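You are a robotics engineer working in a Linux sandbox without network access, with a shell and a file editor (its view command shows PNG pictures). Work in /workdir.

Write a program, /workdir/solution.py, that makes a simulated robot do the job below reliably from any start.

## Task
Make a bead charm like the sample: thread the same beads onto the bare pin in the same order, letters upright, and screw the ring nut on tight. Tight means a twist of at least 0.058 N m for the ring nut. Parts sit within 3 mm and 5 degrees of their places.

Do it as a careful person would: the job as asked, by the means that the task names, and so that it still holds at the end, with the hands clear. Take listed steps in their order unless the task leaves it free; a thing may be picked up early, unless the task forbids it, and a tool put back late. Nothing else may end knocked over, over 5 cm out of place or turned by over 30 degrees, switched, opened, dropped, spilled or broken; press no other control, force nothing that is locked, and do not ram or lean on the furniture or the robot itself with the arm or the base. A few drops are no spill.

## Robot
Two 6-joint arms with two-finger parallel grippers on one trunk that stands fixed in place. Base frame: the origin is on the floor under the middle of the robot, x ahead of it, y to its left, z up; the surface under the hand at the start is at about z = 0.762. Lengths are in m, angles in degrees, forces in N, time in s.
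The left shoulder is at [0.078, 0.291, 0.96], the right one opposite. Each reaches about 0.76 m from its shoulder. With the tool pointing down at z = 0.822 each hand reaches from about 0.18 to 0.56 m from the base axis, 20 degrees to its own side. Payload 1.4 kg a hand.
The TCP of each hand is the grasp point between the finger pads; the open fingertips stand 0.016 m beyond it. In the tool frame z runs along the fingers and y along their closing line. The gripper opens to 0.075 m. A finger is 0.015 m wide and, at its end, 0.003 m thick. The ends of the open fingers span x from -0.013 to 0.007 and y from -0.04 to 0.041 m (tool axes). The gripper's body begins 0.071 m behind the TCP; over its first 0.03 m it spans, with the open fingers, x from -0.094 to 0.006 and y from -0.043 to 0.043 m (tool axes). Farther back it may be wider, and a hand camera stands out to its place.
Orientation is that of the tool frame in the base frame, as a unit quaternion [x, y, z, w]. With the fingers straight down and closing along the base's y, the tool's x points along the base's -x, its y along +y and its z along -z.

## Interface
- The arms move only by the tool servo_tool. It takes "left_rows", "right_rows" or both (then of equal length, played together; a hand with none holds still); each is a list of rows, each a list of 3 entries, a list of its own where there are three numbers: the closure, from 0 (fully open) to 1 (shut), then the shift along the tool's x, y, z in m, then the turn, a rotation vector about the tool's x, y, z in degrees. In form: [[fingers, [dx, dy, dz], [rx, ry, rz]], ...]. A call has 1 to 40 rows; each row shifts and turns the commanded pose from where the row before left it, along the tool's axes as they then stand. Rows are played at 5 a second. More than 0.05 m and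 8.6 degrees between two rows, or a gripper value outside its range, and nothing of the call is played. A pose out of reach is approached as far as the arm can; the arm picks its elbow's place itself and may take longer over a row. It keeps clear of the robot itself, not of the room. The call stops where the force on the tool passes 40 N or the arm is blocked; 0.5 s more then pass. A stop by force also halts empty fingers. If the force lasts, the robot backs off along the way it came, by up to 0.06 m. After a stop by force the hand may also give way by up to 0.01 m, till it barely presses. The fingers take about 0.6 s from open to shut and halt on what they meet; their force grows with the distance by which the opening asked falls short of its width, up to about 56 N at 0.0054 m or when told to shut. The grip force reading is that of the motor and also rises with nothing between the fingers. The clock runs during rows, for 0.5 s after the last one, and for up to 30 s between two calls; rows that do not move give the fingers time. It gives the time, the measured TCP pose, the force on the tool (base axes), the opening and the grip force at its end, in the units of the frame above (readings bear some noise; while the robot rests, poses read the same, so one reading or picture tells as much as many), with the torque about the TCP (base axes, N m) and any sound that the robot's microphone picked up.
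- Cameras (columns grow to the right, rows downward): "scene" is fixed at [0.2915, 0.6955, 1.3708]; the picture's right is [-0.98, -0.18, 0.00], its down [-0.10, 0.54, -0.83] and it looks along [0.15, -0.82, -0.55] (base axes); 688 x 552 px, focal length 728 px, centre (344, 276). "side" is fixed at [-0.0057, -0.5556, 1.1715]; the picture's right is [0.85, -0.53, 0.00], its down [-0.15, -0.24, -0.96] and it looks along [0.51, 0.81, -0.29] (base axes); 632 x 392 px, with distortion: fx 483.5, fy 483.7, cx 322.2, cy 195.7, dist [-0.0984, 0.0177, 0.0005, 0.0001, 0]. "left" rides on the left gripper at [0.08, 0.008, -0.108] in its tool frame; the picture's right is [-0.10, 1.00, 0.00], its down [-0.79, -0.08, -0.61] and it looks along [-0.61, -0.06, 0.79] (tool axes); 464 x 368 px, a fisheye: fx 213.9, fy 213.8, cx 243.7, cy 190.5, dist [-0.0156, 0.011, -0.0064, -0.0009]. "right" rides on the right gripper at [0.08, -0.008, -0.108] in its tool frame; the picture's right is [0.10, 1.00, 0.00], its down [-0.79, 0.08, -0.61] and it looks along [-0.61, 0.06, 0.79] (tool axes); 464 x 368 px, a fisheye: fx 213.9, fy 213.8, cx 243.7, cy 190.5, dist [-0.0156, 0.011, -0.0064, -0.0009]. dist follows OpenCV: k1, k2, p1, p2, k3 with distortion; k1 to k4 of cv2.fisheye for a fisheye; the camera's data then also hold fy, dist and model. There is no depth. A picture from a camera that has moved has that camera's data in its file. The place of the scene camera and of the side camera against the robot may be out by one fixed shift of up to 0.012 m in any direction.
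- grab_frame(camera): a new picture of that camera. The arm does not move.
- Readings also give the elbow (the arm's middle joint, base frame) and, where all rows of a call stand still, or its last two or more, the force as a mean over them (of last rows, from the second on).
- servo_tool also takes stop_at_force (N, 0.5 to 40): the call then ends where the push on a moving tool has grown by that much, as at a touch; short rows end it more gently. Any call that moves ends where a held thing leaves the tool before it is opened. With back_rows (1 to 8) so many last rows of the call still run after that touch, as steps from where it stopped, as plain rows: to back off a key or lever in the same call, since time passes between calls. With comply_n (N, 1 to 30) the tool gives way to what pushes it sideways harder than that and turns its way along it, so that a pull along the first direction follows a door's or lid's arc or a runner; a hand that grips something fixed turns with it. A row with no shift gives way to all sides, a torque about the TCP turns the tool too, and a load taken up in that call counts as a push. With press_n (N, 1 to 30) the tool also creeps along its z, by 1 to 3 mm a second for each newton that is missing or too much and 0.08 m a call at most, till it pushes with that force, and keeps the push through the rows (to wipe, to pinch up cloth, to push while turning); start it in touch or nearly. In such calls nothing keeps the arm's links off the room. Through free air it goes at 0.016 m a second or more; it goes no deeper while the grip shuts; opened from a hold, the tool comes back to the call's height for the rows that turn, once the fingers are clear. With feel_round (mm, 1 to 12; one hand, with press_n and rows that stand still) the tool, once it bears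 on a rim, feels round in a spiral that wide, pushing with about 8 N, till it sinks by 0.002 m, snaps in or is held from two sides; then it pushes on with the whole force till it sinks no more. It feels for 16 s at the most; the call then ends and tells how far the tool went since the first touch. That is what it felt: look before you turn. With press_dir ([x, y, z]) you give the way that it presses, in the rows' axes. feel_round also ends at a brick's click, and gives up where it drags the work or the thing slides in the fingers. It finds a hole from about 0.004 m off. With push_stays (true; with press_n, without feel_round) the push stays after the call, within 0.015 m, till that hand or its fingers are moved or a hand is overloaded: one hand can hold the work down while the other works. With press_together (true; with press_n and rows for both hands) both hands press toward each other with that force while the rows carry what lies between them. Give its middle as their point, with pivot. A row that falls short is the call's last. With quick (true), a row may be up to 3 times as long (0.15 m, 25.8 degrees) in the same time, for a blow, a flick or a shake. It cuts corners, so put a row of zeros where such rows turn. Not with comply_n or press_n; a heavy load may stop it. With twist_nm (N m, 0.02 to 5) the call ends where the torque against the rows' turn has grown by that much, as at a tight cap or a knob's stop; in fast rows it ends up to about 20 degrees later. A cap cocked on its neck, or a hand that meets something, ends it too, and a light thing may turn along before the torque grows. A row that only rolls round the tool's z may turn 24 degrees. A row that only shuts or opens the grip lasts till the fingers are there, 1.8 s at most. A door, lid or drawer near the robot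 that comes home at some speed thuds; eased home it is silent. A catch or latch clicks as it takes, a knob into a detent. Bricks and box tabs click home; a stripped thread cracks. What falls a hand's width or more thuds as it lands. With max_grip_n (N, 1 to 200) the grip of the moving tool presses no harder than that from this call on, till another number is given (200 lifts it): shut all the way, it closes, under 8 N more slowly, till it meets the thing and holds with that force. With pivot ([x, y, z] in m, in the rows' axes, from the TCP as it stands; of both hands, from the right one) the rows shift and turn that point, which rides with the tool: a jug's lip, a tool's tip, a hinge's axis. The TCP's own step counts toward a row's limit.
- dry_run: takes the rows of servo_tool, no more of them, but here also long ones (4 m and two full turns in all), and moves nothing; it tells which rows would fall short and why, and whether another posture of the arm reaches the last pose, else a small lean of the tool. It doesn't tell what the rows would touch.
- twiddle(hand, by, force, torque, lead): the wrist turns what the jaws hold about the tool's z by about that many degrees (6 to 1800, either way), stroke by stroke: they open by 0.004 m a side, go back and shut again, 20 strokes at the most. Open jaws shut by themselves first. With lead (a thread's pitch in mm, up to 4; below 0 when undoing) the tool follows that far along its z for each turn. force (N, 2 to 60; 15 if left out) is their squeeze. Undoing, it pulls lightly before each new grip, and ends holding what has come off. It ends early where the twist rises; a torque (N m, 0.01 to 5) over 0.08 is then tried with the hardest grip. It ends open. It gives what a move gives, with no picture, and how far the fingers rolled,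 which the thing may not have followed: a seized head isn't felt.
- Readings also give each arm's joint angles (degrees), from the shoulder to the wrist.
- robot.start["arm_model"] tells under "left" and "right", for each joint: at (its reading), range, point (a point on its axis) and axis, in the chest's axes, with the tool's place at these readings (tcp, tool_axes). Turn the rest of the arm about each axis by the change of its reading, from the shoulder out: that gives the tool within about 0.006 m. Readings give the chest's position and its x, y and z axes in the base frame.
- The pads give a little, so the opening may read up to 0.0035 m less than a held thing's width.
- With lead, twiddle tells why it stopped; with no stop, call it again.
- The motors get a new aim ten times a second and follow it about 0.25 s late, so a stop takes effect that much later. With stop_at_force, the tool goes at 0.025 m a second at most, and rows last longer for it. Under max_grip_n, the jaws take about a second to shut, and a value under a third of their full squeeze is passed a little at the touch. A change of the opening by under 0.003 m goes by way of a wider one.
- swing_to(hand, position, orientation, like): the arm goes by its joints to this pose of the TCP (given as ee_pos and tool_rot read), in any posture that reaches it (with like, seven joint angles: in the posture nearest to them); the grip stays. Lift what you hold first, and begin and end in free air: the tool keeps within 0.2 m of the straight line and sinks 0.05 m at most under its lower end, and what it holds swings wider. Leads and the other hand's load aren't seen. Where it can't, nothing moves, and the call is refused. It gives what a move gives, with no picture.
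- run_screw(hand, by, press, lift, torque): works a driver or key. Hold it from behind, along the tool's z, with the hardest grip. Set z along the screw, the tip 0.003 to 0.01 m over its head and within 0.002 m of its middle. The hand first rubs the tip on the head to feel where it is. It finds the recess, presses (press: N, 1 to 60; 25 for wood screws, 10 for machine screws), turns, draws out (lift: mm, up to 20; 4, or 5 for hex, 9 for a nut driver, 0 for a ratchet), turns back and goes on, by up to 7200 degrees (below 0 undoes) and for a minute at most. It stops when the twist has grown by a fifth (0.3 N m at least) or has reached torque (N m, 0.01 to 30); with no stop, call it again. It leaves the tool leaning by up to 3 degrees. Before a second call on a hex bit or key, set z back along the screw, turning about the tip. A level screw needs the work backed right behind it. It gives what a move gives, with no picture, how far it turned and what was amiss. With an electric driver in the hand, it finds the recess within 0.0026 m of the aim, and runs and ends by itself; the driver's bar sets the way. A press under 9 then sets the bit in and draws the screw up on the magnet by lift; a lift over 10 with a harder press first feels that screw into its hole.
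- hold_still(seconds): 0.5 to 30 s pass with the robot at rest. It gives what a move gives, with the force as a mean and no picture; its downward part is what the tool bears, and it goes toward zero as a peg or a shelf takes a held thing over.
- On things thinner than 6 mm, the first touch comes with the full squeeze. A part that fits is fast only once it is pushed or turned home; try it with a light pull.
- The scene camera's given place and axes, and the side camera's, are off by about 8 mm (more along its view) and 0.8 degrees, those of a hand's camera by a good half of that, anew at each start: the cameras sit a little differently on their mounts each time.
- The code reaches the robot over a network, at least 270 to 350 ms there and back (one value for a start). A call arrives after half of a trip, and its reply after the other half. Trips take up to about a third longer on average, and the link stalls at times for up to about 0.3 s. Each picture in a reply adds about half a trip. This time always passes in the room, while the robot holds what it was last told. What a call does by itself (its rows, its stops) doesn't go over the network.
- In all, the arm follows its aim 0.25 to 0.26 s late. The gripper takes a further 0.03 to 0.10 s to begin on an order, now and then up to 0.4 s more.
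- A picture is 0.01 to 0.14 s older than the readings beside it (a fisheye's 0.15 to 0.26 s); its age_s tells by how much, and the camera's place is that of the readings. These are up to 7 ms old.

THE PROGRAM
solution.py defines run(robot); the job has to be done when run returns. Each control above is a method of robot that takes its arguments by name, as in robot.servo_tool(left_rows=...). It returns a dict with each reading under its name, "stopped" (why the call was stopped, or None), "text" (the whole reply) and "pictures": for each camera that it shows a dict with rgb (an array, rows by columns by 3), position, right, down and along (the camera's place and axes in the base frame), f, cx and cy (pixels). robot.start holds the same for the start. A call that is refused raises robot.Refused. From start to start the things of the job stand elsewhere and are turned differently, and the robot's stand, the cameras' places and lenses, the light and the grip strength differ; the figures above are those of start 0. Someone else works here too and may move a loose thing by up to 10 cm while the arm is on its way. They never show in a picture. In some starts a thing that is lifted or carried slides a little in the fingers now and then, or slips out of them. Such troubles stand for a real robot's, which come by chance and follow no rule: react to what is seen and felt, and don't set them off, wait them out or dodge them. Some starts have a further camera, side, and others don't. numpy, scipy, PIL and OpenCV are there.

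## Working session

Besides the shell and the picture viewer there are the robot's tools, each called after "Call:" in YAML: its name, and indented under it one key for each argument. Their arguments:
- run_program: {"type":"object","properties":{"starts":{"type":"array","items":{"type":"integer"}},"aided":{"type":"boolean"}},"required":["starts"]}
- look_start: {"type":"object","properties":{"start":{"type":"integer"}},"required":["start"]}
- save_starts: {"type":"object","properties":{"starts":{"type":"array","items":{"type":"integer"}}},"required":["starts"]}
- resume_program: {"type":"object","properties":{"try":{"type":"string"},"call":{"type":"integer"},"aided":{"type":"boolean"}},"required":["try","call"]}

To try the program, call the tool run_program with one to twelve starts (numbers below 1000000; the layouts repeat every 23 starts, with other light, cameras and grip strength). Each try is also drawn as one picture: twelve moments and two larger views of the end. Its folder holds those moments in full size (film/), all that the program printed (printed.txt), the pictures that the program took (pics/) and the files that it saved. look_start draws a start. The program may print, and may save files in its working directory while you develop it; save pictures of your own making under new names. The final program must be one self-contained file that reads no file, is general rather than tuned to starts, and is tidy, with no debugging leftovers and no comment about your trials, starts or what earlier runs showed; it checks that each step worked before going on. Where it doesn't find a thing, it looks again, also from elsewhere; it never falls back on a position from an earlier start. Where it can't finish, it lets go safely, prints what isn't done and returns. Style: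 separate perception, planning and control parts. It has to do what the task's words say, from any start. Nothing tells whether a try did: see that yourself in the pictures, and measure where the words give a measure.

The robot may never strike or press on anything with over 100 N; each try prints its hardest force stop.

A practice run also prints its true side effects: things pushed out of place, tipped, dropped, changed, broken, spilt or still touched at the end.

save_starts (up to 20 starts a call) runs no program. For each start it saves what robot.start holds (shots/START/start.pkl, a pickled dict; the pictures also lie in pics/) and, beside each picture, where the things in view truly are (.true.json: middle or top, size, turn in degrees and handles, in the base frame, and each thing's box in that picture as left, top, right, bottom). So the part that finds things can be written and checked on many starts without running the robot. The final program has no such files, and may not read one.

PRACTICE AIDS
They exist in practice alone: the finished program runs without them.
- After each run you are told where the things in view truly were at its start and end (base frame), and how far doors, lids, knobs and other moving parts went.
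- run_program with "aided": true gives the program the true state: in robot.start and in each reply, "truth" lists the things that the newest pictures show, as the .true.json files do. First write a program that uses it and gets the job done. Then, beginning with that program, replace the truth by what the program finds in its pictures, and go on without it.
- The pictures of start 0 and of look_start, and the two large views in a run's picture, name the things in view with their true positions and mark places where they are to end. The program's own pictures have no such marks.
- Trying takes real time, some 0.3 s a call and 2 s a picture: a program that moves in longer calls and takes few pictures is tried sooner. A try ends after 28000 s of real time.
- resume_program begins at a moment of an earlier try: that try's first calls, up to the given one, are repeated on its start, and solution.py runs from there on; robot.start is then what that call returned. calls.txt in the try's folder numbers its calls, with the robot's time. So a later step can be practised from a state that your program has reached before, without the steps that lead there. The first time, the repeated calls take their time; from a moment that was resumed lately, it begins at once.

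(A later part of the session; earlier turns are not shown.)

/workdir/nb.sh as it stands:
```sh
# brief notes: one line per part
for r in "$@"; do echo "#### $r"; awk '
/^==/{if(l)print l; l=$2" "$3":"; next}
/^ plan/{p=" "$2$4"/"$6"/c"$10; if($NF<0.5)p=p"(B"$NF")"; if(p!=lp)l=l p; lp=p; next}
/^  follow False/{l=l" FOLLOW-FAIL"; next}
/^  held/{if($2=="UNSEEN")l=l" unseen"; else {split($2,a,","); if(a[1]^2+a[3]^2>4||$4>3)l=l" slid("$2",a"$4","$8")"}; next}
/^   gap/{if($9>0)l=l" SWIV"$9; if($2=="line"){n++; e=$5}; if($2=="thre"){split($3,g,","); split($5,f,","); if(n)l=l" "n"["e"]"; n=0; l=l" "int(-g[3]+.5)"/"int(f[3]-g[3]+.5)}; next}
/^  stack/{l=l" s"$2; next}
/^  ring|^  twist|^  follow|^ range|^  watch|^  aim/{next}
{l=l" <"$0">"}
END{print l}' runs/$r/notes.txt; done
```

Call:
run_program:
  starts: [0,1,2,4,5,7,8,9,11,13,15,19]
  aided: true

```text
start 0: the program ran to its end; ended at 1047 s after 731 calls; force stops 0; side effects: none; picture: runs/026_start0/film.png
truly, at the start (base frame, m): black disc bead middle [0.441, -0.086, 0.768], turned 158.0 degrees; teal barrel bead middle [0.426, 0.196, 0.779], turned 16.0 degrees; green letter bead middle [0.432, -0.027, 0.771], turned -45.0 degrees; yellow letter bead middle [0.352, 0.063, 0.771], turned 57.0 degrees; orange letter bead middle [0.64, 0.189, 0.771], turned -10.0 degrees; pink letter bead middle [0.53, 0.083, 0.771], turned -170.0 degrees; white disc bead middle [0.391, 0.107, 0.768], turned 108.0 degrees; purple round bead middle [0.576, 0.02, 0.771], turned 86.0 degrees; ring nut middle [0.51, 0.013, 0.779], turned 27.0 degrees; yellow disc bead middle [0.328, 0.185, 0.774], turned -91.0 degrees; red round bead middle [0.384, 0.24, 0.777], turned -92.0 degrees; charm pin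 middle [0.46, 0.055, 0.855], turned -90.0 degrees; bead board middle [0.411, 0.239, 0.765], turned -91.0 degrees; white letter bead middle [0.439, 0.294, 0.777], turned -83.0 degrees; blue barrel bead middle [0.494, 0.238, 0.779], turned -100.0 degrees; sample charm middle [0.593, -0.102, 0.866], turned -101.0 degrees
truly, at the end (base frame, m): black disc bead middle [0.46, 0.055, 0.796], turned 172.0 degrees; teal barrel bead middle [0.46, 0.054, 0.813], turned 16.0 degrees; green letter bead middle [0.46, 0.055, 0.833], turned -46.0 degrees; yellow letter bead middle [0.459, 0.055, 0.851], turned 44.0 degrees; orange letter bead middle [0.46, 0.055, 0.869], turned -33.0 degrees; pink letter bead middle [0.459, 0.055, 0.887], turned -118.0 degrees; white disc bead middle [0.459, 0.055, 0.902], turned 98.0 degrees; purple round bead middle [0.459, 0.055, 0.917], turned 116.0 degrees; ring nut middle [0.46, 0.055, 0.949], turned -2.0 degrees; folder middle [0.395, 0.529, 0.81], turned -88.0 degrees; folder middle [0.395, 0.533, 0.8], turned -93.0 degrees; folder middle [0.395, 0.551, 0.79], turned -85.0 degrees; folder middle [0.395, 0.541, 0.778], turned -92.0 degrees; folder middle [0.395, 0.545, 0.766], turned -87.0 degrees; red round bead middle [0.384, 0.24, 0.777], turned -92.0 degrees; white letter bead middle [0.439, 0.294, 0.777], turned -83.0 degrees
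Stopped: the nut didn't come tight. Not done: tighten the nut.

start 1: the program ran to its end; ended at 1258 s after 718 calls; force stops 0; side effects: none; picture: runs/026_start1/film.png
truly, at the start (base frame, m): black disc bead middle [0.512, 0.04, 0.768], turned 96.0 degrees; teal barrel bead middle [0.583, 0.231, 0.773], turned -29.0 degrees; green letter bead middle [0.454, -0.039, 0.771], turned -69.0 degrees; yellow letter bead middle [0.33, 0.013, 0.771], turned 52.0 degrees; orange letter bead middle [0.297, 0.075, 0.771], turned 165.0 degrees; pink letter bead middle [0.506, -0.01, 0.771], turned 25.0 degrees; white disc bead middle [0.395, 0.025, 0.768], turned -116.0 degrees; purple round bead middle [0.701, 0.201, 0.771], turned 47.0 degrees; ring nut middle [0.407, 0.081, 0.779], turned 147.0 degrees; yellow disc bead middle [0.353, 0.175, 0.774], turned -90.0 degrees; red round bead middle [0.408, 0.23, 0.777], turned -91.0 degrees; charm pin middle [0.46, 0.055, 0.855], turned -90.0 degrees; bead board middle [0.435, 0.23, 0.765], turned -90.0 degrees; white letter bead middle [0.463, 0.285, 0.777], turned -82.0 degrees; blue barrel bead middle [0.518, 0.23, 0.779], turned -99.0 degrees; folder middle [0.395, 0.529, 0.81], turned -88.0 degrees
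truly, at the end (base frame, m): black disc bead middle [0.46, 0.055, 0.796], turned 115.0 degrees; teal barrel bead middle [0.46, 0.055, 0.813], turned -54.0 degrees; green letter bead middle [0.46, 0.055, 0.833], turned -57.0 degrees; yellow letter bead middle [0.46, 0.055, 0.851], turned 40.0 degrees; orange letter bead middle [0.46, 0.055, 0.869], turned 131.0 degrees; pink letter bead middle [0.46, 0.055, 0.887], turned 36.0 degrees; white disc bead middle [0.46, 0.055, 0.902], turned -104.0 degrees; purple round bead middle [0.46, 0.055, 0.917], turned 4.0 degrees; ring nut middle [0.46, 0.055, 0.944], turned 88.0 degrees; folder middle [0.395, 0.529, 0.81], turned -88.0 degrees; folder middle [0.395, 0.533, 0.8], turned -93.0 degrees; folder middle [0.395, 0.551, 0.79], turned -85.0 degrees; folder middle [0.395, 0.541, 0.778], turned -92.0 degrees; folder middle [0.395, 0.545, 0.766], turned -87.0 degrees; red round bead middle [0.408, 0.23, 0.777], turned -91.0 degrees; white letter bead middle [0.463, 0.285, 0.777], turned -82.0 degrees
The charm is made and its nut is tight.

start 2: the program ran to its end; ended at 1645 s after 950 calls; force stops 0; side effects: none; picture: runs/026_start2/film.png
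truly, at the start (base frame, m): black disc bead middle [0.334, -0.04, 0.768], turned 70.0 degrees; teal barrel bead middle [0.447, -0.199, 0.773], turned 154.0 degrees; green letter bead middle [0.505, -0.104, 0.771], turned -145.0 degrees; yellow letter bead middle [0.381, -0.043, 0.771], turned 80.0 degrees; orange letter bead middle [0.515, -0.142, 0.771], turned 102.0 degrees; pink letter bead middle [0.291, 0.162, 0.771], turned 28.0 degrees; white disc bead middle [0.652, 0.013, 0.768], turned -157.0 degrees; purple round bead middle [0.638, 0.131, 0.771], turned -120.0 degrees; ring nut middle [0.397, -0.138, 0.779], turned -104.0 degrees; folder middle [0.395, 0.379, 0.81], turned -88.0 degrees; folder middle [0.395, 0.383, 0.8], turned -93.0 degrees; folder middle [0.395, 0.401, 0.79], turned -85.0 degrees; folder middle [0.395, 0.391, 0.778], turned -92.0 degrees; folder middle [0.395, 0.395, 0.766], turned -87.0 degrees; charm pin middle [0.46, -0.095, 0.855], turned -90.0 degrees; yellow disc bead middle [0.353, 0.025, 0.774], turned -90.0 degrees
truly, at the end (base frame, m): black disc bead middle [0.46, -0.095, 0.796], turned 74.0 degrees; teal barrel bead middle [0.46, -0.095, 0.813], turned -178.0 degrees; green letter bead middle [0.459, -0.095, 0.833], turned -51.0 degrees; yellow letter bead middle [0.46, -0.095, 0.851], turned 53.0 degrees; orange letter bead middle [0.46, -0.095, 0.869], turned 41.0 degrees; pink letter bead middle [0.46, -0.095, 0.887], turned 55.0 degrees; white disc bead middle [0.46, -0.095, 0.902], turned -143.0 degrees; purple round bead middle [0.46, -0.095, 0.917], turned -124.0 degrees; ring nut middle [0.46, -0.095, 0.948], turned -173.0 degrees; charm pin middle [0.46, -0.095, 0.855], turned -92.0 degrees; sample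 charm middle [0.613, -0.134, 0.866], turned -68.0 degrees; yellow disc bead middle [0.353, 0.025, 0.774], turned -90.0 degrees; red round bead middle [0.408, 0.08, 0.777], turned -91.0 degrees; blue barrel bead middle [0.518, 0.08, 0.779], turned -99.0 degrees; bead board middle [0.435, 0.08, 0.765], turned -90.0 degrees; white letter bead middle [0.463, 0.135, 0.777], turned -82.0 degrees
EXC RuntimeError('call cap')

start 4: the program ran to its end; ended at 1509 s after 828 calls; force stops 0; side effects: none; picture: runs/026_start4/film.png
truly, at the start (base frame, m): black disc bead middle [0.244, 0.241, 0.768], turned -154.0 degrees; teal barrel bead middle [0.414, -0.049, 0.773], turned -107.0 degrees; green letter bead middle [0.474, 0.017, 0.771], turned 0.0 degrees; yellow letter bead middle [0.351, 0.083, 0.771], turned -16.0 degrees; orange letter bead middle [0.317, 0.342, 0.771], turned -51.0 degrees; pink letter bead middle [0.337, -0.004, 0.771], turned -170.0 degrees; white disc bead middle [0.434, 0.182, 0.774], turned -144.0 degrees; purple round bead middle [0.603, 0.199, 0.771], turned -102.0 degrees; ring nut middle [0.396, -0.114, 0.779], turned 124.0 degrees; red round bead middle [0.358, 0.23, 0.777], turned -91.0 degrees; yellow disc bead middle [0.303, 0.175, 0.774], turned -90.0 degrees; bead board middle [0.385, 0.23, 0.765], turned -90.0 degrees; white letter bead middle [0.413, 0.285, 0.777], turned -82.0 degrees; blue barrel bead middle [0.468, 0.23, 0.779], turned -99.0 degrees; charm pin middle [0.41, 0.055, 0.855], turned -90.0 degrees; sample charm middle [0.61, -0.051, 0.866], turned -127.0 degrees
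truly, at the end (base frame, m): black disc bead middle [0.409, 0.055, 0.796], turned 123.0 degrees; teal barrel bead middle [0.41, 0.055, 0.813], turned -120.0 degrees; green letter bead middle [0.41, 0.055, 0.833], turned -54.0 degrees; yellow letter bead middle [0.41, 0.055, 0.851], turned -50.0 degrees; orange letter bead middle [0.41, 0.055, 0.869], turned 133.0 degrees; pink letter bead middle [0.41, 0.055, 0.887], turned 135.0 degrees; white disc bead middle [0.41, 0.055, 0.902], turned -172.0 degrees; purple round bead middle [0.41, 0.055, 0.917], turned -152.0 degrees; ring nut middle [0.41, 0.055, 0.944], turned 85.0 degrees; folder middle [0.345, 0.529, 0.81], turned -88.0 degrees; folder middle [0.345, 0.533, 0.8], turned -93.0 degrees; folder middle [0.345, 0.551, 0.79], turned -85.0 degrees; folder middle [0.345, 0.541, 0.778], turned -92.0 degrees; folder middle [0.345, 0.545, 0.766], turned -87.0 degrees; white letter bead middle [0.413, 0.285, 0.777], turned -82.0 degrees; red round bead middle [0.358, 0.23, 0.777], turned -91.0 degrees
The charm is made and its nut is tight.

start 5: the program ran to its end; ended at 1526 s after 827 calls; force stops 0; side effects: none; picture: runs/026_start5/film.png
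truly, at the start (base frame, m): black disc bead middle [0.499, -0.079, 0.768], turned -164.0 degrees; teal barrel bead middle [0.339, 0.006, 0.773], turned 32.0 degrees; green letter bead middle [0.509, 0.053, 0.771], turned 1.0 degrees; yellow letter bead middle [0.532, 0.008, 0.771], turned -97.0 degrees; orange letter bead middle [0.458, 0.058, 0.774], turned 110.0 degrees; pink letter bead middle [0.571, 0.279, 0.771], turned 39.0 degrees; white disc bead middle [0.328, -0.119, 0.768], turned 86.0 degrees; purple round bead middle [0.382, -0.114, 0.771], turned -7.0 degrees; ring nut middle [0.357, -0.052, 0.779], turned -18.0 degrees; folder middle [0.395, 0.479, 0.81], turned -88.0 degrees; folder middle [0.395, 0.483, 0.8], turned -93.0 degrees; folder middle [0.395, 0.501, 0.79], turned -85.0 degrees; folder middle [0.395, 0.491, 0.778], turned -92.0 degrees; folder middle [0.395, 0.495, 0.766], turned -87.0 degrees; charm pin middle [0.46, 0.005, 0.855], turned -90.0 degrees; paste tub lid middle [0.41, 0.752, 0.908], turned -90.0 degrees
truly, at the end (base frame, m): black disc bead middle [0.46, 0.005, 0.796], turned -157.0 degrees; teal barrel bead middle [0.46, 0.005, 0.813], turned 59.0 degrees; green letter bead middle [0.46, 0.005, 0.833], turned 49.0 degrees; yellow letter bead middle [0.46, 0.005, 0.851], turned -163.0 degrees; orange letter bead middle [0.46, 0.005, 0.869], turned -60.0 degrees; pink letter bead middle [0.46, 0.005, 0.887], turned -51.0 degrees; white disc bead middle [0.46, 0.005, 0.902], turned 122.0 degrees; purple round bead middle [0.46, 0.005, 0.917], turned -29.0 degrees; ring nut middle [0.46, 0.005, 0.944], turned -89.0 degrees; folder middle [0.395, 0.479, 0.81], turned -88.0 degrees; folder middle [0.395, 0.483, 0.8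], turned -93.0 degrees; folder middle [0.395, 0.501, 0.79], turned -85.0 degrees; folder middle [0.395, 0.491, 0.778], turned -92.0 degrees; folder middle [0.395, 0.495, 0.766], turned -87.0 degrees; paste tub lid middle [0.41, 0.752, 0.908], turned -90.0 degrees; white letter bead middle [0.463, 0.235, 0.777], turned -82.0 degrees
The charm is made and its nut is tight.

start 7: the program ran to its end; ended at 1640 s after 950 calls; force stops 0; side effects: charm pin tipped; picture: runs/026_start7/film.png
truly, at the start (base frame, m): black disc bead middle [0.527, -0.071, 0.768], turned -60.0 degrees; teal barrel bead middle [0.582, 0.22, 0.773], turned -176.0 degrees; green letter bead middle [0.337, 0.32, 0.777], turned -61.0 degrees; yellow letter bead middle [0.42, 0.13, 0.771], turned -147.0 degrees; orange letter bead middle [0.362, -0.028, 0.771], turned -118.0 degrees; pink letter bead middle [0.433, 0.024, 0.771], turned -77.0 degrees; white disc bead middle [0.542, 0.074, 0.768], turned 77.0 degrees; purple round bead middle [0.306, 0.143, 0.771], turned 42.0 degrees; ring nut middle [0.349, 0.025, 0.779], turned 98.0 degrees; yellow disc bead middle [0.344, 0.225, 0.774], turned -86.0 degrees; charm pin middle [0.46, 0.105, 0.855], turned -90.0 degrees; red round bead middle [0.395, 0.284, 0.777], turned -87.0 degrees; bead board middle [0.422, 0.286, 0.765], turned -86.0 degrees; white letter bead middle [0.446, 0.343, 0.777], turned -78.0 degrees; blue barrel bead middle [0.505, 0.292, 0.779], turned -95.0 degrees
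truly, at the end (base frame, m): black disc bead middle [0.428, -0.086, 0.774], turned -51.0 degrees; teal barrel bead middle [0.415, -0.097, 0.773], turned 129.0 degrees; green letter bead middle [0.399, -0.109, 0.773], turned -51.0 degrees; yellow letter bead middle [0.385, -0.121, 0.773], turned 129.0 degrees; orange letter bead middle [0.371, -0.133, 0.773], turned 122.0 degrees; pink letter bead middle [0.357, -0.144, 0.773], turned -51.0 degrees; white disc bead middle [0.345, -0.153, 0.774], turned 129.0 degrees; purple round bead middle [0.333, -0.163, 0.773], turned -51.0 degrees; ring nut middle [0.309, -0.183, 0.773], turned 129.0 degrees; charm pin middle [0.382, -0.123, 0.774], turned -51.0 degrees; sample charm middle [0.656, -0.006, 0.866], turned -121.0 degrees; yellow disc bead middle [0.344, 0.226, 0.774], turned -86.0 degrees
EXC RuntimeError('call cap')

start 8: the program ran to its end; ended at 1380 s after 950 calls; force stops 0; side effects: charm ring is still touched; picture: runs/026_start8/film.png
truly, at the start (base frame, m): black disc bead middle [0.416, 0.115, 0.772], turned 154.0 degrees; teal barrel bead middle [0.388, 0.025, 0.773], turned 44.0 degrees; green letter bead middle [0.636, 0.206, 0.771], turned -5.0 degrees; yellow letter bead middle [0.466, 0.189, 0.777], turned 134.0 degrees; orange letter bead middle [0.412, -0.157, 0.771], turned -34.0 degrees; pink letter bead middle [0.45, 0.065, 0.771], turned 68.0 degrees; white disc bead middle [0.528, -0.106, 0.768], turned -49.0 degrees; purple round bead middle [0.343, 0.081, 0.771], turned -105.0 degrees; ring nut middle [0.45, 0.009, 0.779], turned -164.0 degrees; folder middle [0.445, 0.479, 0.81], turned -88.0 degrees; folder middle [0.445, 0.483, 0.8], turned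 -93.0 degrees; folder middle [0.445, 0.501, 0.79], turned -85.0 degrees; folder middle [0.445, 0.491, 0.778], turned -92.0 degrees; folder middle [0.445, 0.495, 0.766], turned -87.0 degrees; charm pin middle [0.51, 0.005, 0.855], turned -90.0 degrees; yellow disc bead middle [0.365, 0.147, 0.774], turned -87.0 degrees
truly, at the end (base frame, m): black disc bead middle [0.51, 0.004, 0.796], turned -137.0 degrees; teal barrel bead middle [0.51, 0.004, 0.813], turned 43.0 degrees; green letter bead middle [0.51, 0.003, 0.833], turned -30.0 degrees; yellow letter bead middle [0.51, 0.002, 0.851], turned 117.0 degrees; orange letter bead middle [0.51, 0.001, 0.869], turned -26.0 degrees; pink letter bead middle [0.51, 0.0, 0.887], turned 64.0 degrees; white disc bead middle [0.51, 0.0, 0.902], turned -27.0 degrees; purple round bead middle [0.51, 0.0, 0.917], turned -135.0 degrees; ring nut middle [0.51, -0.001, 0.949], turned 161.0 degrees; charm pin middle [0.51, 0.002, 0.855], turned -90.0 degrees; yellow disc bead middle [0.365, 0.147, 0.774], turned -87.0 degrees; red round bead middle [0.417, 0.205, 0.777], turned -88.0 degrees; bead board middle [0.444, 0.206, 0.765], turned -87.0 degrees; blue barrel bead middle [0.527, 0.211, 0.779], turned -96.0 degrees; white letter bead middle [0.469, 0.263, 0.777], turned -79.0 degrees; sample charm middle [0.674, -0.183, 0.866], turned -66.0 degrees
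EXC RuntimeError('call cap')

start 9: the program ran to its end; ended at 1628 s after 950 calls; force stops 0; side effects: none; picture: runs/026_start9/film.png
truly, at the start (base frame, m): black disc bead middle [0.45, 0.338, 0.768], turned 104.0 degrees; teal barrel bead middle [0.466, -0.061, 0.773], turned -123.0 degrees; green letter bead middle [0.367, -0.045, 0.771], turned -121.0 degrees; yellow letter bead middle [0.552, 0.113, 0.771], turned -72.0 degrees; orange letter bead middle [0.347, 0.319, 0.771], turned -13.0 degrees; pink letter bead middle [0.595, 0.04, 0.771], turned 119.0 degrees; white disc bead middle [0.588, 0.312, 0.771], turned 50.0 degrees; purple round bead middle [0.67, 0.218, 0.771], turned 37.0 degrees; ring nut middle [0.376, 0.065, 0.779], turned 126.0 degrees; sample charm middle [0.571, -0.118, 0.866], turned -103.0 degrees; yellow disc bead middle [0.422, 0.144, 0.774], turned -83.0 degrees; red round bead middle [0.471, 0.205, 0.777], turned -84.0 degrees; white letter bead middle [0.519, 0.266, 0.777], turned -75.0 degrees; bead board middle [0.498, 0.208, 0.765], turned -83.0 degrees; folder middle [0.445, 0.529, 0.81], turned -88.0 degrees; folder middle [0.445, 0.533, 0.8], turned -93.0 degrees
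truly, at the end (base frame, m): black disc bead middle [0.51, 0.055, 0.796], turned -3.0 degrees; teal barrel bead middle [0.51, 0.055, 0.813], turned -109.0 degrees; green letter bead middle [0.51, 0.055, 0.833], turned -28.0 degrees; yellow letter bead middle [0.51, 0.055, 0.851], turned -140.0 degrees; orange letter bead middle [0.51, 0.055, 0.869], turned -30.0 degrees; pink letter bead middle [0.51, 0.055, 0.887], turned 147.0 degrees; white disc bead middle [0.51, 0.055, 0.902], turned -60.0 degrees; purple round bead middle [0.51, 0.055, 0.917], turned -10.0 degrees; ring nut middle [0.51, 0.055, 0.946], turned 84.0 degrees; charm pin middle [0.51, 0.055, 0.855], turned -92.0 degrees; yellow disc bead middle [0.421, 0.143, 0.774], turned -83.0 degrees; red round bead middle [0.469, 0.205, 0.777], turned -84.0 degrees; sample charm middle [0.571, -0.118, 0.866], turned -103.0 degrees; bead board middle [0.496, 0.208, 0.765], turned -83.0 degrees; blue barrel bead middle [0.578, 0.218, 0.779], turned -92.0 degrees; white letter bead middle [0.517, 0.266, 0.777], turned -75.0 degrees
EXC RuntimeError('call cap')

start 11: the program ran to its end; ended at 1409 s after 950 calls; force stops 0; side effects: none; picture: runs/026_start11/film.png
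truly, at the start (base frame, m): black disc bead middle [0.405, 0.173, 0.774], turned 149.0 degrees; teal barrel bead middle [0.343, 0.232, 0.773], turned -159.0 degrees; green letter bead middle [0.346, 0.159, 0.771], turned -73.0 degrees; yellow letter bead middle [0.458, 0.222, 0.775], turned 130.0 degrees; orange letter bead middle [0.618, 0.062, 0.771], turned 70.0 degrees; pink letter bead middle [0.601, 0.237, 0.771], turned -69.0 degrees; white disc bead middle [0.42, -0.163, 0.768], turned 116.0 degrees; purple round bead middle [0.406, -0.088, 0.771], turned 26.0 degrees; ring nut middle [0.414, -0.219, 0.779], turned -128.0 degrees; folder middle [0.445, 0.429, 0.81], turned -88.0 degrees; folder middle [0.445, 0.433, 0.8], turned -93.0 degrees; folder middle [0.445, 0.451, 0.79], turned -85.0 degrees; folder middle [0.445, 0.441, 0.778], turned -92.0 degrees; folder middle [0.445, 0.445, 0.766], turned -87.0 degrees; paste tub lid middle [0.46, 0.702, 0.908], turned -90.0 degrees; paste tub middle [0.46, 0.702, 0.836], turned -90.0 degrees
truly, at the end (base frame, m): black disc bead middle [0.51, -0.045, 0.796], turned 118.0 degrees; teal barrel bead middle [0.51, -0.045, 0.813], turned 82.0 degrees; green letter bead middle [0.51, -0.046, 0.833], turned -155.0 degrees; yellow letter bead middle [0.51, -0.046, 0.851], turned 39.0 degrees; orange letter bead middle [0.51, -0.046, 0.869], turned 40.0 degrees; pink letter bead middle [0.51, -0.046, 0.887], turned -129.0 degrees; white disc bead middle [0.51, -0.045, 0.902], turned 54.0 degrees; purple round bead middle [0.51, -0.046, 0.917], turned 27.0 degrees; ring nut middle [0.51, -0.045, 0.949], turned 155.0 degrees; charm pin middle [0.51, -0.045, 0.855], turned -90.0 degrees; yellow disc bead middle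 [0.403, 0.075, 0.774], turned -90.0 degrees; red round bead middle [0.458, 0.13, 0.777], turned -91.0 degrees; blue barrel bead middle [0.568, 0.13, 0.779], turned -99.0 degrees; bead board middle [0.485, 0.13, 0.765], turned -90.0 degrees; sample charm middle [0.624, -0.266, 0.866], turned -109.0 degrees; white letter bead middle [0.513, 0.185, 0.777], turned -82.0 degrees
EXC RuntimeError('call cap')

start 13: the program ran to its end; ended at 1545 s after 869 calls; force stops 0; side effects: none; picture: runs/026_start13/film.png
truly, at the start (base frame, m): black disc bead middle [0.47, -0.152, 0.768], turned 2.0 degrees; teal barrel bead middle [0.311, 0.251, 0.773], turned 19.0 degrees; green letter bead middle [0.386, -0.094, 0.771], turned 139.0 degrees; yellow letter bead middle [0.532, 0.177, 0.777], turned -2.0 degrees; orange letter bead middle [0.542, 0.044, 0.774], turned 72.0 degrees; pink letter bead middle [0.546, -0.197, 0.771], turned 163.0 degrees; white disc bead middle [0.571, 0.134, 0.768], turned -77.0 degrees; purple round bead middle [0.526, -0.015, 0.771], turned 98.0 degrees; ring nut middle [0.39, -0.026, 0.779], turned 147.0 degrees; yellow disc bead middle [0.34, 0.074, 0.774], turned -94.0 degrees; red round bead middle [0.399, 0.125, 0.777], turned -95.0 degrees; charm pin middle [0.46, -0.045, 0.855], turned -90.0 degrees; bead board middle [0.426, 0.123, 0.765], turned -94.0 degrees; white letter bead middle [0.458, 0.176, 0.777], turned -86.0 degrees; blue barrel bead middle [0.509, 0.117, 0.779], turned -103.0 degrees; folder middle [0.395, 0.429, 0.81], turned -88.0 degrees
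truly, at the end (base frame, m): black disc bead middle [0.46, -0.045, 0.796], turned 8.0 degrees; teal barrel bead middle [0.46, -0.045, 0.813], turned -108.0 degrees; green letter bead middle [0.46, -0.045, 0.833], turned 118.0 degrees; yellow letter bead middle [0.46, -0.045, 0.851], turned -48.0 degrees; orange letter bead middle [0.46, -0.045, 0.869], turned 4.0 degrees; pink letter bead middle [0.46, -0.045, 0.887], turned -153.0 degrees; white disc bead middle [0.46, -0.045, 0.902], turned -113.0 degrees; purple round bead middle [0.46, -0.045, 0.917], turned 114.0 degrees; ring nut middle [0.46, -0.045, 0.944], turned 85.0 degrees; folder middle [0.398, 0.435, 0.81], turned -89.0 degrees; folder middle [0.395, 0.434, 0.8], turned -93.0 degrees; folder middle [0.395, 0.452, 0.79], turned -85.0 degrees; folder middle [0.395, 0.441, 0.778], turned -92.0 degrees; paste tub lid middle [0.41, 0.702, 0.908], turned -90.0 degrees; folder middle [0.395, 0.445, 0.766], turned -87.0 degrees; charm pin middle [0.46, -0.045, 0.855], turned -88.0 degrees
The charm is made and its nut is tight.

start 15: the program ran to its end; ended at 1638 s after 950 calls; force stops 1, the hardest at 40 N; side effects: charm pin tipped; charm ring is still touched; picture: runs/026_start15/film.png
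truly, at the start (base frame, m): black disc bead middle [0.293, 0.292, 0.768], turned -87.0 degrees; teal barrel bead middle [0.509, 0.2, 0.779], turned -26.0 degrees; green letter bead middle [0.446, 0.064, 0.774], turned -160.0 degrees; yellow letter bead middle [0.645, 0.358, 0.771], turned 115.0 degrees; orange letter bead middle [0.29, 0.377, 0.771], turned -115.0 degrees; pink letter bead middle [0.508, 0.124, 0.771], turned -16.0 degrees; white disc bead middle [0.52, 0.37, 0.772], turned -113.0 degrees; purple round bead middle [0.512, 0.018, 0.771], turned 97.0 degrees; ring nut middle [0.371, 0.094, 0.779], turned 141.0 degrees; sample charm middle [0.452, -0.111, 0.866], turned -122.0 degrees; yellow disc bead middle [0.353, 0.225, 0.774], turned -90.0 degrees; red round bead middle [0.408, 0.28, 0.777], turned -91.0 degrees; bead board middle [0.435, 0.28, 0.765], turned -90.0 degrees; white letter bead middle [0.463, 0.335, 0.777], turned -82.0 degrees; folder middle [0.395, 0.579, 0.81], turned -88.0 degrees; folder middle [0.395, 0.583, 0.8], turned -93.0 degrees
truly, at the end (base frame, m): black disc bead middle [0.361, 0.023, 0.774], turned 0.0 degrees; teal barrel bead middle [0.361, 0.006, 0.774], turned -1.0 degrees; green letter bead middle [0.362, -0.014, 0.775], turned -176.0 degrees; yellow letter bead middle [0.363, -0.032, 0.776], turned 10.0 degrees; orange letter bead middle [0.363, -0.05, 0.777], turned -179.0 degrees; pink letter bead middle [0.364, -0.068, 0.778], turned 2.0 degrees; white disc bead middle [0.364, -0.082, 0.779], turned -174.0 degrees; purple round bead middle [0.365, -0.098, 0.78], turned -177.0 degrees; ring nut middle [0.366, -0.129, 0.782], turned 118.0 degrees; sample charm middle [0.452, -0.111, 0.866], turned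 -122.0 degrees; charm pin middle [0.363, -0.035, 0.777], turned 0.0 degrees; folder middle [0.395, 0.579, 0.81], turned -88.0 degrees; folder middle [0.395, 0.583, 0.8], turned -93.0 degrees; folder middle [0.395, 0.601, 0.79], turned -85.0 degrees; folder middle [0.395, 0.591, 0.778], turned -92.0 degrees; yellow disc bead middle [0.353, 0.225, 0.774], turned -90.0 degrees
EXC RuntimeError('call cap')

start 19: the program ran to its end; ended at 1402 s after 950 calls; force stops 0; side effects: charm ring is still touched; picture: runs/026_start19/film.png
truly, at the start (base frame, m): black disc bead middle [0.458, -0.2, 0.768], turned 86.0 degrees; teal barrel bead middle [0.413, -0.12, 0.773], turned 61.0 degrees; green letter bead middle [0.371, -0.251, 0.771], turned -1.0 degrees; yellow letter bead middle [0.322, 0.186, 0.771], turned -78.0 degrees; orange letter bead middle [0.387, 0.127, 0.777], turned 172.0 degrees; pink letter bead middle [0.476, -0.058, 0.773], turned 85.0 degrees; white disc bead middle [0.66, 0.159, 0.768], turned 108.0 degrees; purple round bead middle [0.392, 0.012, 0.777], turned 162.0 degrees; ring nut middle [0.533, -0.151, 0.779], turned 160.0 degrees; yellow disc bead middle [0.332, 0.014, 0.774], turned -91.0 degrees; red round bead middle [0.388, 0.069, 0.777], turned -92.0 degrees; charm pin middle [0.46, -0.095, 0.855], turned -90.0 degrees; bead board middle [0.415, 0.068, 0.765], turned -91.0 degrees; white letter bead middle [0.444, 0.123, 0.777], turned -83.0 degrees; blue barrel bead middle [0.498, 0.067, 0.779], turned -100.0 degrees; sample charm middle [0.629, -0.176, 0.866], turned -115.0 degrees
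truly, at the end (base frame, m): black disc bead middle [0.459, -0.095, 0.796], turned 89.0 degrees; teal barrel bead middle [0.459, -0.095, 0.813], turned 58.0 degrees; green letter bead middle [0.459, -0.095, 0.833], turned 31.0 degrees; yellow letter bead middle [0.458, -0.095, 0.851], turned -149.0 degrees; orange letter bead middle [0.458, -0.095, 0.869], turned 117.0 degrees; pink letter bead middle [0.458, -0.094, 0.887], turned 32.0 degrees; white disc bead middle [0.458, -0.094, 0.902], turned 63.0 degrees; purple round bead middle [0.458, -0.094, 0.917], turned 132.0 degrees; ring nut middle [0.458, -0.094, 0.949], turned 157.0 degrees; charm pin middle [0.459, -0.095, 0.855], turned -90.0 degrees; yellow disc bead middle [0.332, 0.014, 0.774], turned -91.0 degrees; red round bead middle [0.388, 0.069, 0.777], turned -92.0 degrees; blue barrel bead middle [0.498, 0.067, 0.779], turned -100.0 degrees; sample charm middle [0.629, -0.176, 0.866], turned -115.0 degrees; bead board middle [0.415, 0.068, 0.765], turned -91.0 degrees; white letter bead middle [0.444, 0.123, 0.777], turned -83.0 degrees
EXC RuntimeError('call cap')
```

```bash
cd /workdir; sh nb.sh 026_start0 026_start1 026_start2 026_start7 026_start8 | cut -c1-420
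```

```text
#### 026_start0
 < read btEKAMwp 0.22> <survey t 42.20 tip 3.4,-13.4 btEKAMwp things 13 missing []>
black disc: R30/35/c0.0 3[-0.2,-0.0,2.1] 8/11 9/11 s0.56 s-0.65 < > jog> s0.57 s-0.64 < > jog> s-0.96 s0.47
teal barrel: L-20/35/c0.0 2[0.3,0.7,0.1] 1/0 2[0.2,0.6,0.8] 7/7 11/11 s-0.96 s0.18
green letter: R43/40/c0.2 R44/40/c0.2 3[0.4,-0.3,0.3] 8/8 10/10 s-0.96 s0.60
yellow letter: R61/35/c0.0 R57/35/c0.2 4[0.5,-0.2,0.1] 4/4 10/10 s-0.96 s0.41
orange letter: L-8/35/c0.0 L-14/35/c0.6 2[0.1,0.3,-0.3] 10/9 s-0.68 s0.46
pink letter: L-79/35r-10/c2.5 L-82/35r-10/c2.7 3[0.7,0.4,1.0] 11/11 s-0.82 s0.50
white disc: R50/35/c0.1 slid(-3.5,-0.6,-4.4,a0,t1) slid(-2.5,0.7,-3.3,a0,t1) slid(5.6,-0.3,7.0,a0,t1) 2[-1.5,-0.2,0.6] 1/0 2[-1.6,-0.5,0.8] 4/5 12/13 s-0.41 s0.73
purple round: R30/35/c0.0 < gone> < > look_at> R60/35/c0.1(B0.46) < gone> R10/35/c0.1(B0.45) R10/35/c0.1 1[-0.2,-0.5,1.0] 4/5 10/11 s-0.07 s0.41
ring nut: R-17/5r10*/c22.5 R-19/5r10*/c27.9 < > set_down> R30/35/c0.0 R29/35/c0.5 2[0.8,-0.2,1.8] 1/4 4[-0.1,-0.7,2.0] 3/5 <!! tighten Unfinished the nut didn't come tight> < > recover> <end t 1046.50 calls 732 cpu 194>
#### 026_start1
 < read btEKAMwp 0.18> <survey t 40.40 tip -6.2,1.7 btEKAMwp things 16 missing []>
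black disc: L-30/10r-10/c30.7 L-50/10/c35.4 slid(-1.3,-0.7,-4.0,a0,t14) < > set_down> L-40/35/c0.0 L-40/35/c0.2 2[-0.1,0.7,0.4] 6/7 10/11 s-0.84 s0.37
teal barrel: L-20/35/c0.0 3[0.2,0.9,0.6] 8/8 11/11 s-0.95 s0.37
green letter: R23/35/c0.0 < gone> < > look_at> R19/35/c0.1(B0.47) R19/35/c0.1 1[-0.1,0.5,0.3] 1/0 2[-0.1,0.4,0.5] 4/3 12/12 s-0.95 s0.58
yellow letter: R56/35/c0.0 R53/35/c0.1 slid(1.8,-0.1,2.3,a0,t0) 2[0.4,0.2,0.7] 0/0 2[-0.4,-0.3,1.3] 8/8 11/11 s-0.95 s0.64
orange letter: R77/35/c0.0 R75/35/c0.1 2[-0.5,-0.1,0.3] 5/5 11/11 s0.50 s-0.54 < > jog> s0.31 s-0.57 < > jog> s-0.66 s0.58
pink letter: R29/35r10/c2.3 R26/35r10/c2.4 1[0.6,0.6,-0.0] 10/10 s-0.84 s0.72
white disc: R20/40/c0.6 R20/40/c0.8 3[0.6,-0.0,0.9] 6/6 10/12 s-0.35 s0.73
purple round: L-0/40/c1.8 L-0/40/c1.3 1[-0.2,-0.1,0.2] 0/0 2[-0.1,0.5,0.6] 6/8 11/12 s-0.23 s0.17
ring nut: L-31/50/c2.7 L-32/50/c2.6 3[1.4,0.3,1.6] -1/0 3[0.5,0.7,1.8] 3/5 < > look_at> <!! travel Setback the arm was held back> < read btEKAMwp 0.12> <end t 1257.40 calls 719 cpu 200>
#### 026_start2
 < read btEKAMwp 0.17> <survey t 39.20 tip -4.1,5.2 btEKAMwp things 15 missing []>
black disc: R40/35/c0.0 1[0.1,-0.5,-0.6] 4/4 13/14 s-0.95 s0.52
teal barrel: R10/35/c0.0 1[-0.6,-0.3,-0.1] 6/6 11/11 s-0.95 s0.40
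green letter: R-27/10r-10*/c40.2 R-22/10r-10*/c34.2 < > set_down> R15/35/c0.0 R-5/35/c5.4 1[-0.4,0.1,0.4] 6/6 11/11 s-0.95 s0.57
yellow letter: L-11/35/c0.1 L-7/35/c0.4 3[-0.5,0.2,-1.0] 2/0 4[0.6,0.0,-0.9] 3/1 8/6 s-0.96 s0.37
orange letter: R106/45/c6.7 R103/45/c6.5 2[-0.9,0.1,1.3] 6/6 10/11 s-0.91 s0.61
pink letter: R120/35/c0.3 < gone> < > look_at> L31/35/c2.2(B0.40) < gone> < > look_at> R80/50r-20*/c37.5(B0.39) R78/50r-10*/c47.4 <!! pick Setback the fingers can't get down to the pink letter bead> < > recover> R78/50r10*/c57.4 R79/50r10*/c66.4 < > set_down> R29/35/c0.0 L-97/35/c6.2 L-95/35/c0.3 3[-0.1,0.5,-0.5] 0/0 3[-0.2,0.1,0.2] 8/6 11/10 s-0.77 s0.63
white disc: L-40/40/c1.1 L-40/40/c0.5 1[0.1,-0.0,1.4] 6/8 11/14 s0.30 s0.65
purple round: L-20/35/c0.0 3[-0.6,0.1,0.0] 9/9 10/10 s-0.14 s0.41
ring nut: R56/45/c1.5 R64/50/c4.6 <!! check_load Setback the ring nut isn't held as it should be> < > recover> < > look_at> L-42/35r10/c2.3(B0.45) R65/45r-10/c16.3 R66/45r-10/c10.3 <!! check_load Setback the ring nut isn't held as it should be> < > recover> < > look_at> <  ROUTE 1 17.8,13.0,21.7> R82/50/c10.9(B0.45) <  ROUTE 3 6.3,4.9,16.2> R78/50/c13.3 <!! check_load Setback the ring nut isn't held as it should be> 
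#### 026_start7
 < read btEKAMwp 0.20> <survey t 42.20 tip -18.5,8.3 btEKAMwp things 15 missing []>
black disc: R30/35/c0.0 3[1.0,0.2,-0.1] 6/6 11/11 s-0.95 s0.46
teal barrel: L-10/35/c0.0 3[0.8,-0.4,-0.7] 3/0 2/0 2[1.0,-0.3,-0.8] 7/5 12/10 s-0.63 s0.22
green letter: L42/35/c1.7 < gone> < > look_at> L-51/35/c0.2(B0.46) L-57/35/c0.7 1[0.7,-0.3,-0.1] 1/0 4[0.2,0.4,0.4] 8/8 11/11 s-0.81 s0.48
yellow letter: L-53/40r-10/c15.6 L-28/45*/c33.6 L-24/45*/c21.5 <!! pick Setback stopped in row 5 (left hand): the held thing left the tool; the commanded pose is now the measured one> < > recover> < > look_at> <  ROUTE 1 13.5,9.4,12.5> L-31/40r-10/c2.9(B0.46) L-32/40r-10*/c25.7 < > set_down> L75/-20/c5.3 < gone> < > look_at> <  ROUTE 3 41.7,20.1,27.0> L-102/45/c1.2 L-102/45/c24.8 < > set_down> R-30/-25/c4.5 R140/-10/
orange letter: R65/35/c0.1 R63/35/c0.1 3[-0.1,-0.8,-0.1] 0/0 2[-0.1,-0.4,1.3] 5/6 9/9 s-0.70 s0.51
pink letter: R16/45/c0.8 R15/45/c0.9 2[-1.0,-0.4,1.5] 5/7 11/14 s-0.79 s0.70
white disc: R70/35/c1.3 R70/35/c0.7 slid(1.7,0.7,2.0,a0,t0) 2[1.0,0.1,0.5] 6/7 10/11 s0.13 s-0.41 < > jog> s-0.20 s-0.41 < > jog> s-0.44 s0.70
purple round: R60/35/c0.0 R60/35/c0.1 4[0.4,-0.3,0.7] 0/1 4[0.6,-0.5,1.2] 1/2 1[0.1,-0.5,0.9] 0/1 2[0.1,-0.8,0.6] 0/1 2[-0.2,-0.3,0.3] 0/1 3[-0.6,-0.6,1.4] 10/11 s-0.21 s0.49
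ring nut: L-21/30/c0.9 L-78/35/c6.1 L-67/35/c3.4 <!! check_load Setback the ring nut isn't held as it should be> < > recover> < > look_at> R107/35/c0.3(B0.48) R112/35/c0.7 3[2.0,-1.3,2.9] 0/2 2[1.0,-2.4,2.1] 2/5 4[1.4,-3.3,2.3] -3/-1 4[2.1,-2.5,2.3] -9/-7 <!! hover Setback no clear view of the pin's tip> < > recover> < > set_down> <!! travel Setback the arm was held back> < > look_at> < > sweep> <!! travel Setback st
#### 026_start8
 < read btEKAMwp 0.20> <survey t 41.90 tip -8.7,-6.9 btEKAMwp things 13 missing []>
black disc: L-23/35r10/c4.5 L-119/30r-10/c10.9 L-112/30r-10/c6.3 2[0.1,0.8,0.8] -1/0 3[0.3,0.9,1.7] -1/0 2[0.4,1.0,0.8] 0/0 3[0.3,0.1,1.0] 6/7 8/9 s-0.95 s0.30
teal barrel: R50/35/c0.0 FOLLOW-FAIL 4[0.6,-0.2,-0.3] 5/4 12/11 s-0.95 s0.39
green letter: L-4/35/c0.0 L-3/35/c0.1 1[0.6,-0.0,0.3] 8/8 10/11 s-0.95 s0.45
yellow letter: R45/35/c0.2 4[0.5,0.1,0.0] 4/3 12/11 s0.24 s-0.82 < > jog> s0.29 s-0.82 < > jog> s-0.96 s0.40
orange letter: L-36/35/c0.1 L-34/35/c0.2 1[0.7,0.2,-1.1] 8/8 12/12 s-0.76 s0.52
pink letter: L-22/40/c0.8 L-21/40/c0.6 slid(1.8,-0.2,1.9,a0,t2) 2[-0.2,0.8,0.4] 1/1 3[-0.1,0.1,0.4] 4/4 13/14 s-0.77 s0.50
white disc: R20/35/c0.0 R20/35/c0.1 2[-0.4,-0.6,1.8] 8/9 15/18 2[-0.3,-0.2,0.9] 8/9 9/11 s0.19 s-0.37 < > jog> s0.21 s-0.39 < > jog> s-0.54 s0.64
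purple round: R50/35/c0.0 R50/35/c0.1 4[0.4,-0.0,0.9] 6/7 10/10 s-0.09 s0.59
ring nut: L-33/50r10/c5.0 L-47/45r10/c7.7 FOLLOW-FAIL <!! check_load Setback the ring nut isn't held as it should be> < > recover> < > look_at> R-57/45r10/c9.4(B0.29) R-53/45r10/c13.4 <!! check_load Setback the ring nut isn't held as it should be> < > recover> < > look_at> <  ROUTE 3 -10.3,-10.3,11.9> L-53/45r20*/c28.8(B0.25) L-55/45r20*/c28.5 < > set_down> L-30/35/c0.0 L-32/35/c1.8 <!! check_load Setback the ring nu
```

```bash
cd /workdir && for s in 0 7; do echo "### $s"; sed -n '/^== ring/,$p' runs/026_start$s/notes.txt | cut -c1-130 | head -75; done
```

```text
### 0
== ring nut t 664.50 cpu 146
 plan R az -17 lean 5r10* eff 5 cost 22.5 at 509.1,-2.5,777.9 err -0.9,-15.5,-1.1 y173 t0 / y27 t0 B 0.61
 plan R az -19 lean 5r10* eff 5 cost 27.9 at 509.4,-1.4,779.5 err -0.6,-14.4,0.5 y1 t0 / y27 t0 B 0.63
  follow True err -0.7,-14.2,0.5 y0 t0 B 0.60
  follow True err -0.6,-13.8,0.5 y14 t0 B 0.55
 > set_down
 plan R az 30 lean 35 eff 35 cost 0.0 at 418.5,-100.6,779.8 err -8.5,-16.6,0.8 y30 t0 / y31 t0 B 1.00
 plan R az 29 lean 35 eff 35 cost 0.5 at 423.2,-97.7,779.6 err -3.8,-13.7,0.6 y29 t0 / y31 t0 B 0.70
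  follow True err -3.5,-13.4,0.6 y29 t0 B 0.75
  follow True err -3.5,-13.2,0.6 y29 t0 B 0.88
  held 0.1,-0.0,0.2 turn 0 t1 / y31 t1 B 0.82 cost 106.0 op 3.60
  watch d 249 aside -72 off -0.1,0.8,-1.5 clar 0.44
   gap hove -0.6,0.6,17.6 err 0.1,-0.1,2.1 slide 1.1 swiv 0 t0 y42 t0 pin t0  n 516
  aim 0.0
   gap line 1.4,1.9,8.8 err -0.2,-0.5,2.3 slide 0.1 swiv 0 t1 y42 t1 pin t0  n 525
   gap line 0.2,-0.1,4.3 err 0.8,-0.2,1.8 slide 0.1 swiv 0 t2 y42 t2 pin t0  n 534
   gap thre -0.1,0.0,-1.4 err -0.8,-0.2,2.1 slide 0.1 swiv 0 t2 y42 t2 pin t0  n 537
  aim 0.5
   gap line 1.8,-0.4,7.4 err 0.1,-0.1,1.9 slide 0.1 swiv 0 t2 y42 t1 pin t0  n 547
   gap line 0.3,-0.5,5.0 err 0.1,-0.0,2.5 slide 0.0 swiv 0 t2 y41 t1 pin t0  n 556
   gap line -0.1,-0.6,6.4 err -0.4,-0.2,1.9 slide 0.0 swiv 0 t2 y41 t1 pin t0  n 565
   gap line -0.6,-0.6,5.5 err -0.1,-0.7,2.0 slide 0.1 swiv 0 t2 y41 t1 pin t0  n 568
   gap thre -0.0,-0.8,-2.8 err -0.0,-0.3,1.7 slide 0.4 swiv 0 t3 y41 t1 pin t1  n 571
 range -24.0,104.0
  twist by 45 end -5 op 3.60 3.60 F 24.10 
 range -24.0,104.0
  ring az 40 guess 174+-90 ring 174 / 177 z 949.35 949.00 B 0.86
  ring az 104 guess 174+-0 ring 174 / 177 z 949.47 949.00 B 0.86
  twist by 19 end -5 op 3.30 3.30 F 8.00 
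  ring az 104 guess 175+-0 ring 175 / 177 z 949.53 949.00 B 0.81
  ring az 104 guess 175+-0 ring 175 / 177 z 949.58 949.00 B 0.82
  twist by 19 end -5 op 3.30 3.30 F 14.20 
  ring az 104 guess 175+-0 ring 175 / 177 z 949.60 949.00 B 0.81
  ring az 104 guess 175+-0 ring 175 / 177 z 949.66 949.00 B 0.80
  twist by 19 end -5 op 3.30 3.30 F 13.90 
  ring az 104 guess 175+-0 ring 175 / 177 z 949.64 949.00 B 0.81
  ring az 104 guess 175+-0 ring 175 / 177 z 949.63 949.00 B 0.81
  twist by 19 end -5 op 3.40 3.50 F 13.70 
  ring az 104 guess 175+-0 ring 175 / 177 z 949.68 949.00 B 0.77
  ring az 104 guess 175+-0 ring 175 / 177 z 949.73 949.00 B 0.78
  twist by 19 end -5 op 3.30 3.30 F 12.90 
  ring az 104 guess 175+-0 ring 175 / 177 z 949.73 949.00 B 0.80
  ring az 104 guess 175+-0 ring 175 / 177 z 949.67 949.00 B 0.81
  twist by 19 end -5 op 3.30 3.30 F 12.70 
  ring az 104 guess 175+-0 ring 175 / 177 z 949.67 949.00 B 0.80
  ring az 104 guess 175+-0 ring 175 / 177 z 949.65 949.00 B 0.78
  twist by 19 end -5 op 3.20 3.20 F 14.00 
  ring az 104 guess 175+-0 ring 175 / 177 z 949.74 949.00 B 0.78
  ring az 104 guess 175+-0 ring 175 / 177 z 949.84 949.00 B 0.79
  twist by 19 end -5 op 3.20 3.20 F 14.50 
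  ring az 104 guess 175+-0 ring 175 / 177 z 949.77 949.00 B 0.79
  ring az 104 guess 175+-0 ring 175 / 177 z 949.73 949.00 B 0.79
  twist by 19 end -10 op 0.40 0.40 F 29.00 
  ring az 104 guess 170+-90 ring 175 / 178 z 949.66 949.00 B 0.82
  ring az 104 guess 175+-0 ring 175 / 178 z 949.78 949.00 B 0.80
  twist by 14 end -13 op 0.00 0.00 F 32.40 
  ring az 104 guess 167+-90 ring 174 / 178 z 949.72 949.00 B 0.76
  ring az 104 guess 174+-0 ring 174 / 178 z 949.63 949.00 B 0.75
  twist by 11 end -13 op 0.00 0.00 F 0.10 
  ring az 104 guess 167+-90 ring 173 / 178 z 949.65 949.00 B 0.74
!! tighten Unfinished the nut didn't come tight
 > recover
end t 1046.50 calls 732 cpu 194
### 7
== ring nut t 1042.80 cpu 221
 plan L az -21 lean 30 eff 30 cost 0.9 at 330.1,31.1,778.6 err -18.9,6.1,-0.4 y159 t0 / y98 t0 B 0.79
 plan L az -78 lean 35 eff 35 cost 6.1 at 329.8,30.8,779.5 err -19.2,5.8,0.5 y-78 t0 / y98 t0 B 0.70
 plan L az -67 lean 35 eff 35 cost 3.4 at 330.0,35.8,779.3 err -19.0,10.8,0.3 y-57 t0 / y98 t0 B 0.61
  follow True err -19.2,7.5,0.4 y-58 t0 B 0.72
  follow True err -19.4,6.7,0.6 y-60 t0 B 0.84
!! check_load Setback the ring nut isn't held as it should be
 > recover
 > look_at
 plan R az 107 lean 35 eff 35 cost 0.3 at 331.7,29.6,780.1 err -19.3,6.6,1.1 y-73 t0 / y111 t0 B 0.48
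 plan R az 112 lean 35 eff 35 cost 0.7 at 331.4,29.3,779.5 err -19.6,6.3,0.5 y112 t0 / y111 t0 B 0.77
  follow True err -19.7,6.3,0.5 y112 t0 B 0.83
  follow True err -19.8,6.4,0.5 y112 t0 B 0.85
  held 0.0,0.0,0.0 turn 0 t0 / y111 t1 B 0.80 cost 126.0 op 3.20
  watch d 266 aside -64 off -1.1,-0.1,-2.8 clar 0.41
   gap hove 0.5,0.3,21.3 err 1.6,-1.2,2.8 slide 2.4 swiv 0 t1 y49 t5 pin t0  n 733
  aim 0.0
   gap line -0.4,-0.4,5.7 err 2.0,-1.3,2.2 slide 0.6 swiv 0 t1 y49 t1 pin t1  n 742
   gap line -0.5,-0.4,2.5 err 2.0,-1.3,3.0 slide 0.3 swiv 0 t2 y49 t1 pin t1  n 751
   gap line -0.4,-0.4,4.4 err 2.0,-1.3,2.9 slide 0.3 swiv 0 t1 y49 t1 pin t1  n 754
   gap thre -0.5,-0.4,1.0 err 0.7,-1.2,2.5 slide 0.2 swiv 0 t2 y49 t1 pin t1  n 757
  aim 0.2
   gap line 0.2,-0.3,6.0 err 1.9,-1.9,2.5 slide 0.0 swiv 0 t1 y49 t1 pin t1  n 767
   gap line 0.0,-0.2,5.6 err 1.0,-2.4,2.1 slide 0.2 swiv 0 t1 y49 t1 pin t1  n 770
   gap thre -0.2,-0.1,-1.7 err -0.6,-2.2,2.8 slide 0.3 swiv 0 t2 y49 t1 pin t1  n 773
  aim 0.7
   gap line 1.0,0.0,3.3 err -0.5,-2.6,2.8 slide 0.4 swiv 0 t1 y49 t2 pin t2  n 783
   gap line 1.2,0.0,5.7 err 0.4,-3.4,2.2 slide 0.1 swiv 0 t1 y49 t2 pin t2  n 789
   gap line 1.1,0.1,5.2 err 0.9,-2.7,2.7 slide 0.0 swiv 0 t1 y49 t2 pin t2  n 794
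   gap line 0.9,0.1,5.8 err 1.4,-3.3,2.3 slide 0.1 swiv 0 t0 y49 t2 pin t2  n 798
   gap thre 0.6,0.1,4.2 err 1.2,-3.4,2.7 slide 0.1 swiv 0 t1 y49 t2 pin t2  n 801
  aim 0.8
   gap line 1.5,0.1,9.5 err 2.2,-1.9,2.0 slide 0.2 swiv 0 t1 y49 t2 pin t2  n 811
   gap line 2.3,0.2,9.7 err 1.3,-3.0,2.2 slide 0.3 swiv 0 t1 y49 t2 pin t2  n 814
   gap line 2.3,0.2,9.6 err 1.3,-3.1,2.1 slide 0.1 swiv 0 t1 y49 t2 pin t2  n 816
   gap line 2.4,0.1,9.8 err 2.1,-2.5,2.3 slide 0.0 swiv 0 t1 y49 t2 pin t2  n 818
   gap thre 5.8,0.3,10.0 err 2.4,-2.1,2.5 slide 0.7 swiv 0 t1 y49 t3 pin t3  n 821
!! hover Setback no clear view of the pin's tip
 > recover
 > set_down
!! travel Setback the arm was held back
 > look_at
 > sweep
!! travel Setback stopped in row 4 (right hand): the held thing left the tool; the commanded pose is now the measured one
 > recover
 > look_at
 > sweep
 > sweep
 plan L az -124 lean 45 eff 45 cost 7.1 at 436.0,-59.6,778.4 err 117.0,113.4,5.4 y-114 t0 / y128 t90 B 0.61
  ROUTE 3 386.1,14.6,54.5
 plan L az -123 lean 45* eff -45 cost 27.7 at 441.2,-57.8,770.0 err 122.2,115.2,-3.0 y-43 t90 / y128 t90 B 0.79
  follow True err 122.5,115.5,-3.0 y-44 t90 B 0.80
  follow False err 122.5,115.5,-3.0 y-44 t90 B 0.22
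!! check_load Setback the ring nut isn't held as it should be
 > recover
 > look_at
  ROUTE 3 51.7,21.9,79.9
 plan R az 48 lean 35 eff 35 cost 17.9 at 437.4,-68.0,779.3 err 125.4,105.0,6.3 y58 t0 / y123 t90 B 0.48
 gone
 > look_at
 plan L az 15 lean 35 eff 35 cost 2.7 at 438.1,-69.1,779.3 err 126.1,103.9,6.3 y-175 t0 / y123 t90 B 0.45
 gone
 > look_at
 plan R az 16 lean 40 eff 40 cost 3.4 at 438.3,-69.1,779.2 err 126.3,103.9,6.2 y-174 t0 / y123 t90 B 0.46
 gone
 > look_at
 plan R az -1 lean 40r-10 eff 40 cost 12.0 at 437.5,-68.7,779.4 err 125.5,104.3,6.4 y179 t0 / y123 t90 B 0.46
 gone
 > look_at
 plan L az -1 lean 40r-10 eff 40 cost 12.3 at 437.4,-69.3,779.6 err 125.4,103.7,6.6 y179 t0 / y123 t90 B 0.45
 plan L az 2 lean 40r-10 eff 40 cost 12.0 at 438.3,-67.5,779.5 err 126.3,105.5,6.5 y2 t0 / y123 t90 B 0.74
  follow True err 128.1,104.3,6.7 y-3 t0 B 0.36
  follow False err 128.0,104.3,5.7 y-3 t0 B 0.07
!! check_load Setback the ring nut isn't held as it should be
 > recover
```

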